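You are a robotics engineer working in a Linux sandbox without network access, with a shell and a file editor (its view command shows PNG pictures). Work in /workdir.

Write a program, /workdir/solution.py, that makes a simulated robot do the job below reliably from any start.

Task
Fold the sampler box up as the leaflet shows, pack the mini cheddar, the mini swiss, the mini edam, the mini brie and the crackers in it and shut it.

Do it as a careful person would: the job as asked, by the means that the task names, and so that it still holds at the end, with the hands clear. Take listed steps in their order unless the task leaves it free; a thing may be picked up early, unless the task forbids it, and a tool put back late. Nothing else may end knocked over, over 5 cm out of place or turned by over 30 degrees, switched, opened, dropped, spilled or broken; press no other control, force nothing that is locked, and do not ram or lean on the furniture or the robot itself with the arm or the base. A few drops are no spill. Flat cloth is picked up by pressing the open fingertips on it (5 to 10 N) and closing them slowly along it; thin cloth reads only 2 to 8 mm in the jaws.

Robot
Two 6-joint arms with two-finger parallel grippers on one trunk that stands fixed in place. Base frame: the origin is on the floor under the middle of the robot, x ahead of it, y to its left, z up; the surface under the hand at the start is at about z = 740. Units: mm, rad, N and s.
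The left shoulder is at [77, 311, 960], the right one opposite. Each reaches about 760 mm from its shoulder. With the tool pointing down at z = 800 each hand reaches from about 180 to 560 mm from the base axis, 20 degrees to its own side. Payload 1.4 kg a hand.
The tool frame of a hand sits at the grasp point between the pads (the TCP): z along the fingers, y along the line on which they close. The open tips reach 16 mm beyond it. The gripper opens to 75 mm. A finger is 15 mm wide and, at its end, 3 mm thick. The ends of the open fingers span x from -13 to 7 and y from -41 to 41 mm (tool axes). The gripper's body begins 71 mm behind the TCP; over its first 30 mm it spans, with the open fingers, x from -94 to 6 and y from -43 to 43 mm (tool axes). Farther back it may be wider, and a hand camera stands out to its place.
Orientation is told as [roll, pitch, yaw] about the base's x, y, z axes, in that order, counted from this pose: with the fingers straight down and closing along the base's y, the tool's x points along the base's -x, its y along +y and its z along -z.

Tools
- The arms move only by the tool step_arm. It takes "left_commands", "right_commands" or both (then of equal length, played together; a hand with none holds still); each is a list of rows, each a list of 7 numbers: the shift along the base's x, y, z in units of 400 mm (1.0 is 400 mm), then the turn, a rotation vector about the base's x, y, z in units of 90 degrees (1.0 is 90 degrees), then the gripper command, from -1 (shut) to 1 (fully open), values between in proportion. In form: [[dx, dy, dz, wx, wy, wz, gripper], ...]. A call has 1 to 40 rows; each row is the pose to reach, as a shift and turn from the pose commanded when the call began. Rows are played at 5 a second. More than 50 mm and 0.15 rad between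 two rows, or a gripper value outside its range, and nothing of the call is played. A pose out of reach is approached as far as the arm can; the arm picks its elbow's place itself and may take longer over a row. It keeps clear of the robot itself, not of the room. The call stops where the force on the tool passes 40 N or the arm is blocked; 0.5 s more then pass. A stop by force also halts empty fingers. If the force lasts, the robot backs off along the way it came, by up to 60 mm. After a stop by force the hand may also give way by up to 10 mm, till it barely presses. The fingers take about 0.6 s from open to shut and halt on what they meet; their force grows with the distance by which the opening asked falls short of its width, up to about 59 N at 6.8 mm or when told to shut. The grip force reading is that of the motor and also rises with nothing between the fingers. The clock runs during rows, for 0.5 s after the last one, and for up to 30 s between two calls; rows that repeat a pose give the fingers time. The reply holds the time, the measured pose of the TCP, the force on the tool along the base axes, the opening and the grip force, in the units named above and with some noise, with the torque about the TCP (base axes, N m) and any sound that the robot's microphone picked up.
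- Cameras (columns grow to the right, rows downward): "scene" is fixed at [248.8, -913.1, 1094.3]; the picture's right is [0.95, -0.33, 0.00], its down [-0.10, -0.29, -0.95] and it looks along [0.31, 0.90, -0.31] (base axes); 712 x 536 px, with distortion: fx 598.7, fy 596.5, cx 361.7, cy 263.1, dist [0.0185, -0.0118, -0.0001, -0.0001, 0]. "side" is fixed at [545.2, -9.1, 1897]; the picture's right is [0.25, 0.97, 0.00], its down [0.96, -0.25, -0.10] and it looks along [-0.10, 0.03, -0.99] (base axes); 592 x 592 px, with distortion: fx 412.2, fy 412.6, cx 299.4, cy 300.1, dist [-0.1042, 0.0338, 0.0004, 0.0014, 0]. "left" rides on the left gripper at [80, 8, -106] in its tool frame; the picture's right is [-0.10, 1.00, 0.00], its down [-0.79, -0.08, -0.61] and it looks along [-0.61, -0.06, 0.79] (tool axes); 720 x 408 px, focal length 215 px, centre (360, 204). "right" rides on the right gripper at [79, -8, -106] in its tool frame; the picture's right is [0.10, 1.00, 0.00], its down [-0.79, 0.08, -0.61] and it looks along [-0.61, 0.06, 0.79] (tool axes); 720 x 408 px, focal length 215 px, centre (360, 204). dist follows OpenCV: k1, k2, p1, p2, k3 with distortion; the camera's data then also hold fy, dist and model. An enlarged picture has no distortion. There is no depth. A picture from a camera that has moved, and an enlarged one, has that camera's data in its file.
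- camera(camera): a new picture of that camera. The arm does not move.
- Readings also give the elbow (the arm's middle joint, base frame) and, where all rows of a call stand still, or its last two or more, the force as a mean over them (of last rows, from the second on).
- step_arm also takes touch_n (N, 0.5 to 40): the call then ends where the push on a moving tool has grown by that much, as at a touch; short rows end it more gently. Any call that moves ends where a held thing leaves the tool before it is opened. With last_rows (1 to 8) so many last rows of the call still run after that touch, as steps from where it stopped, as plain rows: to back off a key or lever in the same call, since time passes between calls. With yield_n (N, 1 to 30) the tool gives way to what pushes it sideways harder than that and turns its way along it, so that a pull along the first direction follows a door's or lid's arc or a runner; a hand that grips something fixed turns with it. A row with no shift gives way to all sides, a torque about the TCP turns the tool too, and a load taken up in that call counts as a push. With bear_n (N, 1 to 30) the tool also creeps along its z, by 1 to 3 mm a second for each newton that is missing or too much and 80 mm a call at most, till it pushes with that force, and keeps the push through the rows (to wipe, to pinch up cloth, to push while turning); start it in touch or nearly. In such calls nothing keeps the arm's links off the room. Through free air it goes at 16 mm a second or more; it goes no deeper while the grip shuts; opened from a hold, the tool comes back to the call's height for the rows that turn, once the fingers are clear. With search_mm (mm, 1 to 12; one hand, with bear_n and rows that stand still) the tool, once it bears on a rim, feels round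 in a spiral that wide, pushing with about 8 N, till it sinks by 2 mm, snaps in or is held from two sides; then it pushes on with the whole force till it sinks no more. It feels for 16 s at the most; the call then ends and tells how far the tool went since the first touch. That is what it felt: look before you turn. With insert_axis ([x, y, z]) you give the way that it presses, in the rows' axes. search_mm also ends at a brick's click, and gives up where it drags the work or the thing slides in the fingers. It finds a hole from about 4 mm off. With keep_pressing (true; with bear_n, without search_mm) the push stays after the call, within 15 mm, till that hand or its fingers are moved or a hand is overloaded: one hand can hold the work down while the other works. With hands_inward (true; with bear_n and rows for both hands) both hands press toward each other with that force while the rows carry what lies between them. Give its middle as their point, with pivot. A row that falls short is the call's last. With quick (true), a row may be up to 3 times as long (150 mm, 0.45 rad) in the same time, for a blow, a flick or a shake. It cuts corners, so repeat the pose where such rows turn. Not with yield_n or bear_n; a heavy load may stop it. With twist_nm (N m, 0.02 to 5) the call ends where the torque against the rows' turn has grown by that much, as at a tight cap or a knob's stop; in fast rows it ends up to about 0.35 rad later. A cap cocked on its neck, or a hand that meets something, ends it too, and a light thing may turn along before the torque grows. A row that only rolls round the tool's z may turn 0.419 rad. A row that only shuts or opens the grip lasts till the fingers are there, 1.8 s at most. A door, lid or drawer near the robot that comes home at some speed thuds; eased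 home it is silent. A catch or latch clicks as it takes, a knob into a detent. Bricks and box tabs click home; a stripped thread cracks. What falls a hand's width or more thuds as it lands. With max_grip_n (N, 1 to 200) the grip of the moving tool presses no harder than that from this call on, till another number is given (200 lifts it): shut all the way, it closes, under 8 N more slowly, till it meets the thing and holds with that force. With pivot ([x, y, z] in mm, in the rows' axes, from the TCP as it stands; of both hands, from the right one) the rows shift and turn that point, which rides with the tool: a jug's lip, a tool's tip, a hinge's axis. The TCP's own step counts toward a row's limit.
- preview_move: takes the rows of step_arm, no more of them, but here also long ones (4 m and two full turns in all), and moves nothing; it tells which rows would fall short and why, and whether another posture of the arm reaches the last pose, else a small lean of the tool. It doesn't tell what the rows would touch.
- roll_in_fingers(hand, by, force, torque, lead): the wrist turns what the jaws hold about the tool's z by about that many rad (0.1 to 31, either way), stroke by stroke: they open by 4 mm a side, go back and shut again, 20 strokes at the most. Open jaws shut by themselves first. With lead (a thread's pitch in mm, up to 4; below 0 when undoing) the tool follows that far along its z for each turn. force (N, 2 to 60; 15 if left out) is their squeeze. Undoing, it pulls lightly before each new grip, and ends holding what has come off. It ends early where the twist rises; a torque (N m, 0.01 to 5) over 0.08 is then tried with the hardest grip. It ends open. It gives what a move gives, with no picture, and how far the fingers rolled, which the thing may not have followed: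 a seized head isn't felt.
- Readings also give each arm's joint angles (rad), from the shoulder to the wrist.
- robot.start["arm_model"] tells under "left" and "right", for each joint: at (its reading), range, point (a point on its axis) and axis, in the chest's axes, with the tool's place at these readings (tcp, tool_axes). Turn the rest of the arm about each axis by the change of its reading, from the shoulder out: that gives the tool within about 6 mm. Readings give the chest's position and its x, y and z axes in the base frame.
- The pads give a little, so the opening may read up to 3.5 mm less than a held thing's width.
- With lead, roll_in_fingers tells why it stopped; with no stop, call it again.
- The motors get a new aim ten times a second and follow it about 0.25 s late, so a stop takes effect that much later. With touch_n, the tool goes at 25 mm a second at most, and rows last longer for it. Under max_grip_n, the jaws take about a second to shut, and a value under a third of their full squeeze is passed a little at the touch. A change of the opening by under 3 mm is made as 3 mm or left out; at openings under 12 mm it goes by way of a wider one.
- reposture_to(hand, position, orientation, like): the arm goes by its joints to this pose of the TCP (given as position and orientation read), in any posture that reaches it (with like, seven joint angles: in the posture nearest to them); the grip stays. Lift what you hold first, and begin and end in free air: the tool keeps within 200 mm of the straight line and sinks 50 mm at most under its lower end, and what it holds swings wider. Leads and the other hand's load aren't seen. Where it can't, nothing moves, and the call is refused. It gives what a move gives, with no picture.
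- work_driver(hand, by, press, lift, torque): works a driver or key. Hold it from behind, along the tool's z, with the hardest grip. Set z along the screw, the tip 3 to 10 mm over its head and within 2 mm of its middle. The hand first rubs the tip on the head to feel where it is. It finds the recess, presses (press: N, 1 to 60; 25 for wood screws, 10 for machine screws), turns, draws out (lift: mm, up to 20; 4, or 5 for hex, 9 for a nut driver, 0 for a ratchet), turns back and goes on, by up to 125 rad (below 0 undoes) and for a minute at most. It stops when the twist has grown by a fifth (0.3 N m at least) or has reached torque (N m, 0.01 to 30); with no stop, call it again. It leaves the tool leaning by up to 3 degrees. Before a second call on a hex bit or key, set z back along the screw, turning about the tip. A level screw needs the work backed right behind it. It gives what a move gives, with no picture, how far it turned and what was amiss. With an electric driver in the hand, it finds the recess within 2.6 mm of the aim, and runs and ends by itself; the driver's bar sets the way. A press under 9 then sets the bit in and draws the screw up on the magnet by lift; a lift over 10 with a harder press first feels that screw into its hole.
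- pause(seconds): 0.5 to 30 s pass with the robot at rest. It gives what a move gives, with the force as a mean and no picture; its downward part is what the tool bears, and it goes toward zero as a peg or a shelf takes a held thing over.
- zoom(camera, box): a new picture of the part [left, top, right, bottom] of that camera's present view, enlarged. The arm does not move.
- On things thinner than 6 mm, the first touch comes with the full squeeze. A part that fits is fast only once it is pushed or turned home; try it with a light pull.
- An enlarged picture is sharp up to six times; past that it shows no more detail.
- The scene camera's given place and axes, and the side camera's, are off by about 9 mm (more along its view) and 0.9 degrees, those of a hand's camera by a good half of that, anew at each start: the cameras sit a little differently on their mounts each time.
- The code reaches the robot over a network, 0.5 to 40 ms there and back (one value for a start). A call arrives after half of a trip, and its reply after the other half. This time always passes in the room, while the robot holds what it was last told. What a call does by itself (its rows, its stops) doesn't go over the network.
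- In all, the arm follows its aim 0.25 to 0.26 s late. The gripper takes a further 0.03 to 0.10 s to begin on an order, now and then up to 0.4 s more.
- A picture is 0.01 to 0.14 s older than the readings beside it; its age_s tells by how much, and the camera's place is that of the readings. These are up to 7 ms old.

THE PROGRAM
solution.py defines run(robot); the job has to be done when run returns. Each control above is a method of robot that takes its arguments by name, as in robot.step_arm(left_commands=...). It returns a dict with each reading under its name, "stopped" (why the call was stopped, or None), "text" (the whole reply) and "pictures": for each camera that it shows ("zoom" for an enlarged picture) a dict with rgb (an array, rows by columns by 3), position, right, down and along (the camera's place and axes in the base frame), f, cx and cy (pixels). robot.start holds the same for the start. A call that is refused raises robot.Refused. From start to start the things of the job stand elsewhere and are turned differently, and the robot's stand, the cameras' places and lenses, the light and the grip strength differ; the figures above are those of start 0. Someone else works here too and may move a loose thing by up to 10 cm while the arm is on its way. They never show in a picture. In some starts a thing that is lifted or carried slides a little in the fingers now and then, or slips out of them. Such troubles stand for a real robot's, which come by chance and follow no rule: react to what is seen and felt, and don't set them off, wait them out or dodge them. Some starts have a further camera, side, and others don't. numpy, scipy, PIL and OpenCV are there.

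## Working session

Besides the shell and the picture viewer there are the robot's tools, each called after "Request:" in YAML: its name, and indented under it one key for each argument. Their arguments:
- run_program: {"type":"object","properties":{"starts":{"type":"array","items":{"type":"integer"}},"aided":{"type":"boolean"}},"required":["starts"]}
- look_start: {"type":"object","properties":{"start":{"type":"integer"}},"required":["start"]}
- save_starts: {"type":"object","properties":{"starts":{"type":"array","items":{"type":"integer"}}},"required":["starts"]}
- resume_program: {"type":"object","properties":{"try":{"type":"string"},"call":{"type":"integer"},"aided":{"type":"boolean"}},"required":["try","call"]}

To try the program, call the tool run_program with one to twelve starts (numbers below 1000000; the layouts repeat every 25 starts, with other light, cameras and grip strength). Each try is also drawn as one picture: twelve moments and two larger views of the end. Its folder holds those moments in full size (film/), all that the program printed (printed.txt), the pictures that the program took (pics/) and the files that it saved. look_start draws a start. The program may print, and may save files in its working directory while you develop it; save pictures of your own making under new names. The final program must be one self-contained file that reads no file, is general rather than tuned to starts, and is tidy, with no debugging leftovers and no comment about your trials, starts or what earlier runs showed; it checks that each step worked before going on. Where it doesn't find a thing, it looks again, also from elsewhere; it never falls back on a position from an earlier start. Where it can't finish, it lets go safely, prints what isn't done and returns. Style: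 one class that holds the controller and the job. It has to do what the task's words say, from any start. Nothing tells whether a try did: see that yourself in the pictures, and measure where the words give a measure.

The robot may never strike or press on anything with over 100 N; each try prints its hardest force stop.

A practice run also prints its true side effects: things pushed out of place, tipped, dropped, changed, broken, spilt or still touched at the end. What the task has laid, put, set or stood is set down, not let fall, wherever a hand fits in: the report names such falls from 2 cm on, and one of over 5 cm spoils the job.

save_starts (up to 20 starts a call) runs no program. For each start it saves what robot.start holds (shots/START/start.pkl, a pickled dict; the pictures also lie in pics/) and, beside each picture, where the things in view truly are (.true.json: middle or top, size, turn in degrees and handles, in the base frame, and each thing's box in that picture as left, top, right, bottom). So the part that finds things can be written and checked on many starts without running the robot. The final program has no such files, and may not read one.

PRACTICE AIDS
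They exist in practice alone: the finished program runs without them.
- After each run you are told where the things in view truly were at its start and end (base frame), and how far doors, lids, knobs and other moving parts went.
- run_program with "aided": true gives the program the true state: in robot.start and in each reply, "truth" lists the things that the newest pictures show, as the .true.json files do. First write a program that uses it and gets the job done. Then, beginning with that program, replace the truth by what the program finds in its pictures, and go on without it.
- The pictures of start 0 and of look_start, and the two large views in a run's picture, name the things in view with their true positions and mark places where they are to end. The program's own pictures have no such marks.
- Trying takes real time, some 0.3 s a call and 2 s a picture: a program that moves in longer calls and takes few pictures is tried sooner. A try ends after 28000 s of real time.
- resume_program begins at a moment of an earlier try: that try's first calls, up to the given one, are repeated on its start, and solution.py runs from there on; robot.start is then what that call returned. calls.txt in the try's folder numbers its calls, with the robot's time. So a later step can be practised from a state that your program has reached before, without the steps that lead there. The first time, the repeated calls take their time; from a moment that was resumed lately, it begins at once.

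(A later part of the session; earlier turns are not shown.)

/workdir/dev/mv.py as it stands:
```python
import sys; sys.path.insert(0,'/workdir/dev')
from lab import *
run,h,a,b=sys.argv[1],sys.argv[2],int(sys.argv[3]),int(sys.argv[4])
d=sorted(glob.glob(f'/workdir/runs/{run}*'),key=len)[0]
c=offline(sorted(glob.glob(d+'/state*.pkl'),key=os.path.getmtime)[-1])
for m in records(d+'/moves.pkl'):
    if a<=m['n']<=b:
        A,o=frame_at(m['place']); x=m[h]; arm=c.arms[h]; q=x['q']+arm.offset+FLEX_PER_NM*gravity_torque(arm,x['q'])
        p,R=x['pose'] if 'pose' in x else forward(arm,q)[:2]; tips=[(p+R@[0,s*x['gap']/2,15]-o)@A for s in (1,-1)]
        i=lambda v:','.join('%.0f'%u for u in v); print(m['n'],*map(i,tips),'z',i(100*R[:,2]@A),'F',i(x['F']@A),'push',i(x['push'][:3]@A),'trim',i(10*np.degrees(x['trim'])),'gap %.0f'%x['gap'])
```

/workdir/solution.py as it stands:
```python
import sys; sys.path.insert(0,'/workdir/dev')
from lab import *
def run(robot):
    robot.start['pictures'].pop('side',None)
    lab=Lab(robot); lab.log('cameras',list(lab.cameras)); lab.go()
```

```bash
cd /workdir/dev; echo 644; python mv.py 132_start644 left 166 184; echo 648; python mv.py 132_start648 left 172 203; echo 642; python mv.py 132_start642 right 146 181; echo 625; python mv.py 132_start625 right 72 99; grep -h -B1 "held off its way fold" ../runs/131_*/log.txt ../runs/125_*/log.txt ../runs/111_*/log.txt ../runs/105_*/log.txt -A3 | cut -c1-200
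```

```text
644
166 360,-311,262 354,-237,272 z -56,6,-83 F -0,-1,1 push 0,0,0 trim -1,1,0,-3,-2,2 gap 75
168 360,-311,262 354,-237,272 z -56,6,-83 F -1,-0,0 push 0,0,0 trim -1,1,0,-3,-2,2 gap 75
170 360,-311,262 354,-237,272 z -56,6,-83 F -0,-1,1 push 0,0,0 trim -1,1,0,-3,-2,2 gap 75
172 360,-311,262 354,-237,272 z -56,6,-83 F 0,-0,1 push 0,0,0 trim -1,1,0,-3,-2,2 gap 75
174 149,40,68 86,30,106 z -51,1,-86 F 0,0,1 push 0,0,0 trim 0,0,0,0,0,0 gap 75
177 156,-1,42 90,-1,77 z -46,-0,-89 F -1,-1,0 push 0,0,0 trim 0,0,-5,2,1,2 gap 75
179 154,0,12 88,-0,47 z -47,0,-88 F -0,0,2 push 0,0,0 trim 1,-2,-3,-3,1,0 gap 75
181 113,-1,46 55,-1,79 z -50,0,-87 F 4,-0,-6 push -4,0,3 trim 1,-2,-4,-0,1,-1 gap 68
183 61,3,69 19,3,95 z -53,2,-84 F 1,-1,0 push -6,0,1 trim 1,-2,-4,-0,1,-1 gap 49
648
172 161,-1,7 94,-2,41 z -46,-0,-89 F -2,0,-2 push 0,0,0 trim -2,2,-2,-0,-2,1 gap 75
174 157,-1,7 91,-1,43 z -48,0,-88 F -2,1,-1 push 0,0,0 trim -2,-0,-2,-6,-2,1 gap 75
176 117,-2,40 57,-3,72 z -48,1,-88 F 6,-1,-2 push -4,0,3 trim -2,-3,-3,-1,-2,1 gap 68
178 98,-3,45 50,-4,67 z -42,0,-91 F 6,-0,-2 push -6,0,1 trim -2,-3,-3,-1,-2,1 gap 53
180 98,0,46 53,0,67 z -43,-1,-91 F 5,-0,-1 push -6,0,1 trim 1,-2,-3,13,-1,1 gap 50
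182 98,-1,46 52,-1,68 z -42,-0,-91 F 3,-1,-1 push -6,0,1 trim 2,-2,-3,25,-3,-1 gap 50
184 91,-3,48 52,-3,62 z -34,-1,-94 F 7,-0,0 push -6,0,-1 trim 3,-2,-2,38,-6,-5 gap 42
186 91,-1,49 51,-1,63 z -34,0,-94 F 4,-0,2 push -6,0,-1 trim 2,1,0,36,-9,-5 gap 42
188 87,0,48 48,0,62 z -35,-0,-94 F 3,-1,2 push -6,0,-1 trim 3,3,6,29,-7,-4 gap 42
190 78,-2,44 39,-2,57 z -31,-0,-95 F 5,-1,2 push -6,0,-2 trim 5,3,12,29,-7,-5 gap 42
192 78,-0,45 38,-0,57 z -31,0,-95 F 4,-1,3 push -6,0,-2 trim 3,5,7,46,-10,-6 gap 42
194 79,-0,44 40,-0,57 z -31,1,-95 F -0,0,1 push -6,0,-2 trim 3,4,10,54,-10,-6 gap 42
196 83,-0,41 42,-0,51 z -25,0,-97 F 5,0,5 push -5,0,-3 trim 3,2,12,62,-8,-6 gap 42
198 89,-1,31 48,-1,37 z -15,0,-99 F 6,-0,5 push -5,-0,-4 trim 3,5,10,62,-8,-6 gap 42
200 91,-1,31 50,-0,37 z -15,0,-99 F 6,1,-1 push -5,-0,-4 trim 2,5,5,49,-1,-5 gap 42
202 93,-0,29 51,-0,35 z -14,0,-99 F 7,1,-2 push -5,-0,-4 trim 1,1,-1,29,6,-4 gap 42
642
146 -161,-35,45 -94,-35,79 z 40,50,-77 F 0,-0,2 push 0,0,0 trim -1,0,-4,2,-4,0 gap 75
148 -159,-37,26 -93,-37,62 z 41,49,-77 F -0,-1,1 push 0,0,0 trim -1,0,0,-8,-0,-1 gap 75
150 -159,-34,9 -93,-34,45 z 41,51,-76 F -0,-0,2 push 0,0,0 trim -1,0,-2,-6,-3,-4 gap 75
152 -116,-36,44 -57,-36,76 z 42,50,-76 F -5,-2,-2 push 4,0,3 trim -1,0,-5,-0,-3,-4 gap 67
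154 -100,-38,46 -53,-38,68 z 36,50,-79 F -7,-0,-2 push 6,-0,1 trim -1,0,-5,-0,-3,-4 gap 52
156 -100,-35,49 -56,-35,69 z 36,50,-78 F -3,-0,-3 push 6,-0,1 trim 0,-1,-6,10,-7,3 gap 49
158 -102,-33,48 -57,-34,68 z 36,50,-79 F -2,-0,-2 push 6,-0,1 trim 4,-2,-6,17,-9,6 gap 49
160 -91,-37,49 -50,-37,63 z 29,50,-82 F -7,-1,-1 push 6,0,-1 trim 6,-3,-5,26,-13,6 gap 44
162 -92,-34,50 -52,-34,65 z 30,50,-81 F -4,1,1 push 6,0,-1 trim 4,-1,-4,26,-15,9 gap 43
164 -91,-34,50 -50,-34,66 z 30,50,-81 F -3,-1,2 push 6,0,-1 trim 4,1,-1,26,-16,10 gap 44
166 -80,-36,47 -38,-37,60 z 27,50,-82 F -5,-1,3 push 6,-0,-2 trim 4,2,2,25,-16,10 gap 43
168 -80,-34,48 -39,-34,61 z 27,50,-82 F -5,-2,2 push 6,-0,-2 trim 4,4,-0,36,-18,9 gap 43
170 -81,-34,48 -39,-34,61 z 27,50,-82 F -2,-0,3 push 6,-0,-2 trim 4,3,2,41,-19,13 gap 43
172 -80,-34,44 -38,-34,56 z 23,51,-83 F -4,-1,3 push 5,-0,-3 trim 4,3,6,45,-20,13 gap 43
174 -72,-35,40 -30,-35,49 z 18,51,-84 F -4,0,5 push 5,-0,-4 trim 4,4,4,52,-18,10 gap 43
176 -84,-40,21 -40,-39,27 z 12,48,-87 F -7,-0,5 push 6,0,-8 trim 3,4,4,54,-13,10 gap 44
178 -83,-39,24 -40,-39,30 z 12,48,-87 F -6,2,2 push 6,0,-8 trim 1,-1,-0,45,-13,10 gap 44
180 -84,-39,22 -43,-39,28 z 11,48,-87 F -7,1,-1 push 6,0,-8 trim -2,-8,-3,31,-8,9 gap 41
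625
75 220,-25,43 145,-30,48 z -5,-28,-96 F -0,4,0 push 0,0,0 trim 0,0,0,0,0,0 gap 75
78 160,-7,37 85,-7,40 z -4,-26,-97 F -1,1,1 push 0,0,0 trim -1,-4,1,-4,2,1 gap 75
80 159,-8,7 84,-8,10 z -5,-27,-96 F 1,1,1 push 0,0,0 trim -1,-4,6,-8,-1,-2 gap 75
82 161,-6,8 86,-6,12 z -4,-26,-96 F 1,3,0 push 0,0,0 trim -1,-3,3,-3,-1,-2 gap 75
84 160,-5,8 85,-5,11 z -4,-26,-96 F 0,3,0 push 0,0,0 trim -2,-2,2,0,-1,-2 gap 75
86 160,-5,5 85,-5,9 z -4,-26,-97 F 0,2,6 push 0,0,0 trim -3,-2,0,1,-1,-2 gap 75
88 163,-3,5 88,-3,8 z -3,-25,-97 F -0,-0,6 push 0,0,-27 trim -3,-2,0,1,-1,-2 gap 75
90 155,6,-3 96,5,-1 z -4,-22,-97 F -1,1,37 push 0,0,-27 trim -3,-2,0,1,-1,-2 gap 59
92 143,-2,28 88,-2,10 z 31,-25,-92 F -1,3,29 push 0,0,-23 trim -3,-2,0,1,-1,-2 gap 58
94 169,-9,24 95,-10,15 z 12,-27,-95 F 1,-2,7 push 0,0,-4 trim -3,-2,0,1,-1,-2 gap 75
96 173,6,-3 98,4,0 z -4,-22,-97 F 1,3,36 push 0,0,-27 trim -3,-2,0,1,-1,-2 gap 75
98 162,-9,13 95,-10,15 z -4,-27,-96 F 2,1,6 push 0,0,-27 trim -3,-2,0,1,-1,-2 gap 67
@1615 t=1320 fold the wing+ 1.1 r1.0 alo=289,fli=-1,ske=0,lea=28,pit=0 | l2.8 spo=[-20_181],hea=24,pit=30
   SETBACK 1685 held off its way fold/follow/follow [settle 4]
   -> w+=73
@1701 t=1394 move the brie 4.0 l2.9 pla=[585_263___2],gri=[-1_23_14] | l3.3 pla=[536_454___2],gri=[-1_23_14]
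   -> [settle 3] 44.0/56.9/0.1 44.0/48.2/3.3
--
@1574 t=1344 fold the wing+ 1.4 r1.0 alo=312,fli=-1,ske=0,lea=28,pit=0 | l1.6 spo=[-20_216],hea=24,pit=30
   SETBACK 1642 held off its way fold/follow/follow [settle 5]
   -> w+=70 w-=85
     goods: 7 views
@1658 t=1430 make way to fold the wing+ 4.8 l3.6 alo=0,fli=1,pit=0
--
@1271 t=997 fold the wing- 1.8 r1.0 alo=289,fli=1,ske=0,lea=5,pit=0 | l1.4 spo=[_55_251],hea=48,pit=30
   SETBACK 1343 held off its way fold/follow/follow
   -> w-=82
@1359 t=1059 fold the wing- 1.3 r1.1 alo=243,fli=1,ske=0,lea=-5,pit=0 | l1.6 spo=[_55_216],hea=288,pit=-15
   -> w-=95 [settle 5] [settle 9]
--
@1629 t=1353 fold the wing+ 2.0 l1.0 alo=243,fli=-1,ske=0,lea=5,pit=0 | r1.2 spo=[-55_216],hea=240,pit=-15
   SETBACK 1695 held off its way fold/follow/follow [settle 4]
   -> w+=68
@1711 t=1415 fold the wing+ 0.8 l1.0 alo=289,fli=-1,ske=0,lea=5,pit=0 | r1.0 spo=[-55_251],hea=264,pit=-15
   -> w+=90
--
@365 t=338 fold the side- 1.4 r1.6 alo=80,fli=-1,ske=0,lea=15,pit=30 | l1.3 spo=[20__0],hea=168,pit=-15
   SETBACK 443 held off its way fold/follow/follow [settle 4]
   ->
@459 t=405 make way to fold the side- 4.5 r1.9 alo=40,fli=1,pit=0
   ->
--
@1581 t=1233 fold the wing+ 1.4 r1.0 alo=312,fli=-1,ske=0,lea=28,pit=0 | l2.4 spo=[-20_216],hea=24,pit=30
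   SETBACK 1633 held off its way fold/follow/follow
   -> w+=52
@1649 t=1294 make way to fold the wing+ 4.2 l5.7 alo=-40,fli=1,pit=15
   -> w+=56
--
@1391 t=1091 fold the wing+ 0.4 r0.9 alo=312,fli=1,ske=0,lea=15,pit=30 | l2.2 spo=[-20_216],hea=48,pit=30
   SETBACK 1455 held off its way fold/follow/follow
   -> w+=64
@1471 t=1145 make way to fold the wing+ 4.8 l4.3 alo=0,fli=1,pit=0
   ->
--
@1535 t=1253 fold the wing+ 1.2 l0.9 alo=220,fli=-1,ske=0,lea=28,pit=30 | r2.0 spo=[-20_321],hea=192,pit=30
   SETBACK 1611 held off its way fold/follow/follow
   -> (442,111,180) off [ 4.8  1.  -0.6] w+=74
@1627 t=1314 make way to fold the wing+ 4.2 l6.1 alo=-40,fli=1,pit=15
   ->
```

```bash
cd /workdir; ls runs/132_start648/pics | tail -8; ls runs/132_start642/pics | tail -6;  ls runs/132_start644/pics | tail -6; python - <<'EOF'
import cv2,glob,numpy as np
rows=[]
for s in (648,642,644):
    fs=sorted(glob.glob(f'/workdir/runs/132_start{s}/pics/*.png')+glob.glob(f'/workdir/runs/132_start{s}/pics/*.jpg'))[-3:]
    rows.append(np.hstack([cv2.resize(cv2.imread(f),(600,400)) for f in fs]))
cv2.imwrite('/workdir/dev/m.png',np.vstack(rows))
EOF
```

```text
182_left.json
182_left.png
227_zoom.json
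227_zoom.png
228_left.json
228_left.png
229_right.json
229_right.png
203_zoom.json
203_zoom.png
204_left.json
204_left.png
205_right.json
205_right.png
208_zoom.json
208_zoom.png
209_left.json
209_left.png
210_right.json
210_right.png
```

View /workdir/dev/m.png

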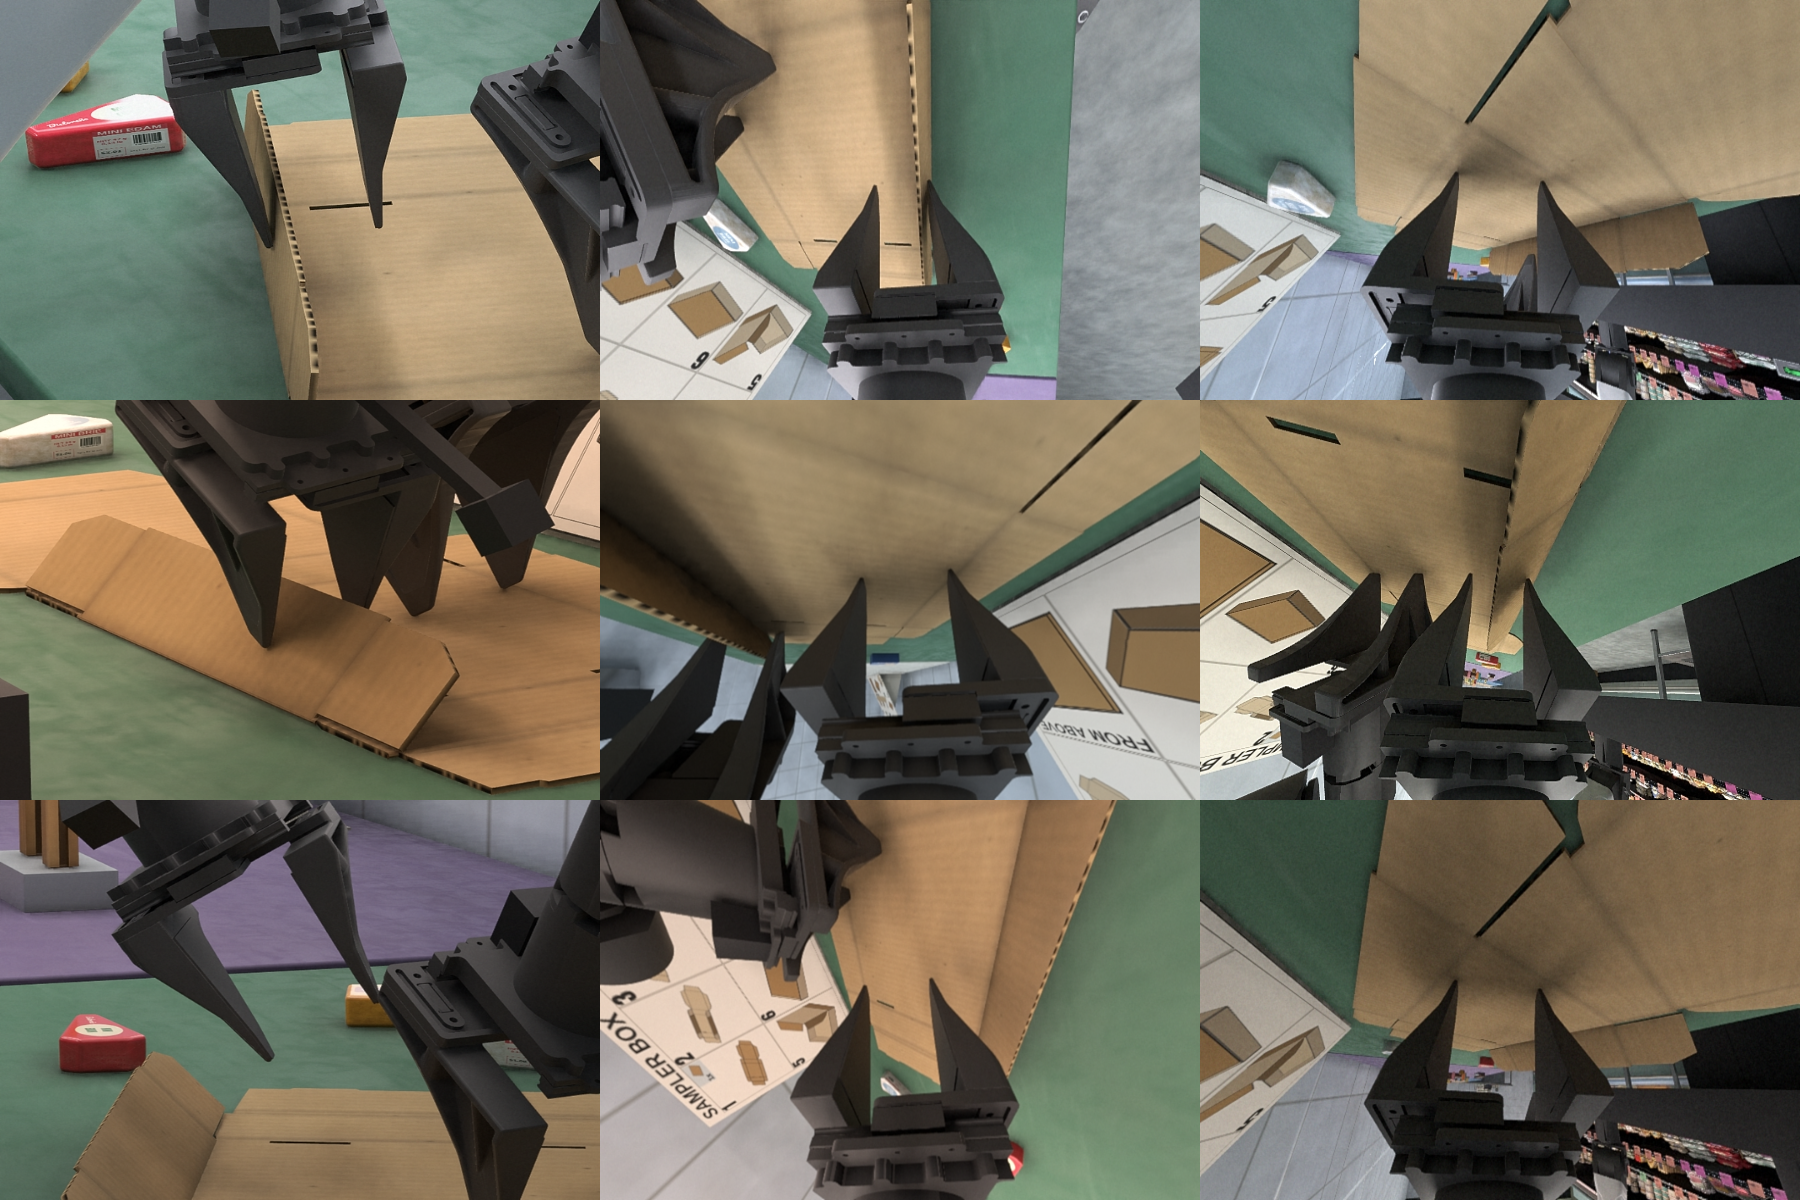

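```bash
cd /workdir; python dev/build.py; python -m pyflakes solution.py 2>&1 | head; grep -n "#" solution.py | grep -v -- "----" | cut -c1-190; grep -n "open(\|pickle\|truth\|import " solution.py; grep -n "^class \|^def run" solution.py; tail -8 solution.py; cd dev; python dry.py 3; cp ../solution.py final_133.py
```

```text
2561 lines
python3.13: No module named pyflakes
41:# Where a batch is worked on at once, a number becomes a column (n, 1) and a vector an array (n, 3).
111:# A place is (x, y, yaw) on the table. In the box's own frame, x runs across it and y toward the lid.
219:# A block is a cuboid: (axes, middle, half sizes).
269:# The joints' servos: gain (N m / rad), dead band of friction and its growth with load, flex and play.
323:    # The readings can't be trusted with the elbow nearly straight, least of all where the wrist reads too far in.
402:# A stroke is a list of keys. A key's angles are those that the box's creases have when the hand is there.
664:# A state is (x, y, yaw, crease angles) in mm and degrees. The wall's top is too narrow to be seen by itself,
665:# so the inner wall's entry stands for the sum of the two.
872:# An item is one of its shapes with a place; its odds count toward its score.
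974:# Panels that begin flat on the table: their length, and the stretch of their crease where the fingers fit.
979:# Rolling the front wall: its angle, the inner wall's angle to it, the finger's reach along that, the push inward and down.
980:# At the end the tabs scrape along the floor, so the fingers go down to them.
1138:                # A stop cancels the lead of both hands. Card that slips from the fingers, or holds them up, is no reason to give up.
1197:                # A hand that is held up would strike the table when it comes free.
2227:                # Fingertips that drag on the table stall under the limit.
7:import re
8:from contextlib import suppress
9:from copy import copy
10:from functools import partial
11:from itertools import combinations, islice, product
12:from types import SimpleNamespace
14:import cv2
15:import numpy as np
16:from scipy.optimize import least_squares
17:from scipy.spatial import ConvexHull
18:from scipy.spatial.transform import Rotation
28:class Setback(Exception):
32:class Moved(Setback):
36:class Stuck(Exception):
84:def running_turns(R):
989:class SamplerBoxJob:
2560:def run(robot):
                    return
            except Setback:
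                self.retreat()
        raise Stuck("too many setbacks")


def run(robot):
    SamplerBoxJob(robot).run()
3 66s 36 l f [move swiss 2.5] [move cheddar 5.0] → l f → f f → f f [move brie 2.8] → l → r c r p l f l f l f r f → p p p p p [shut lid 0.8]
```

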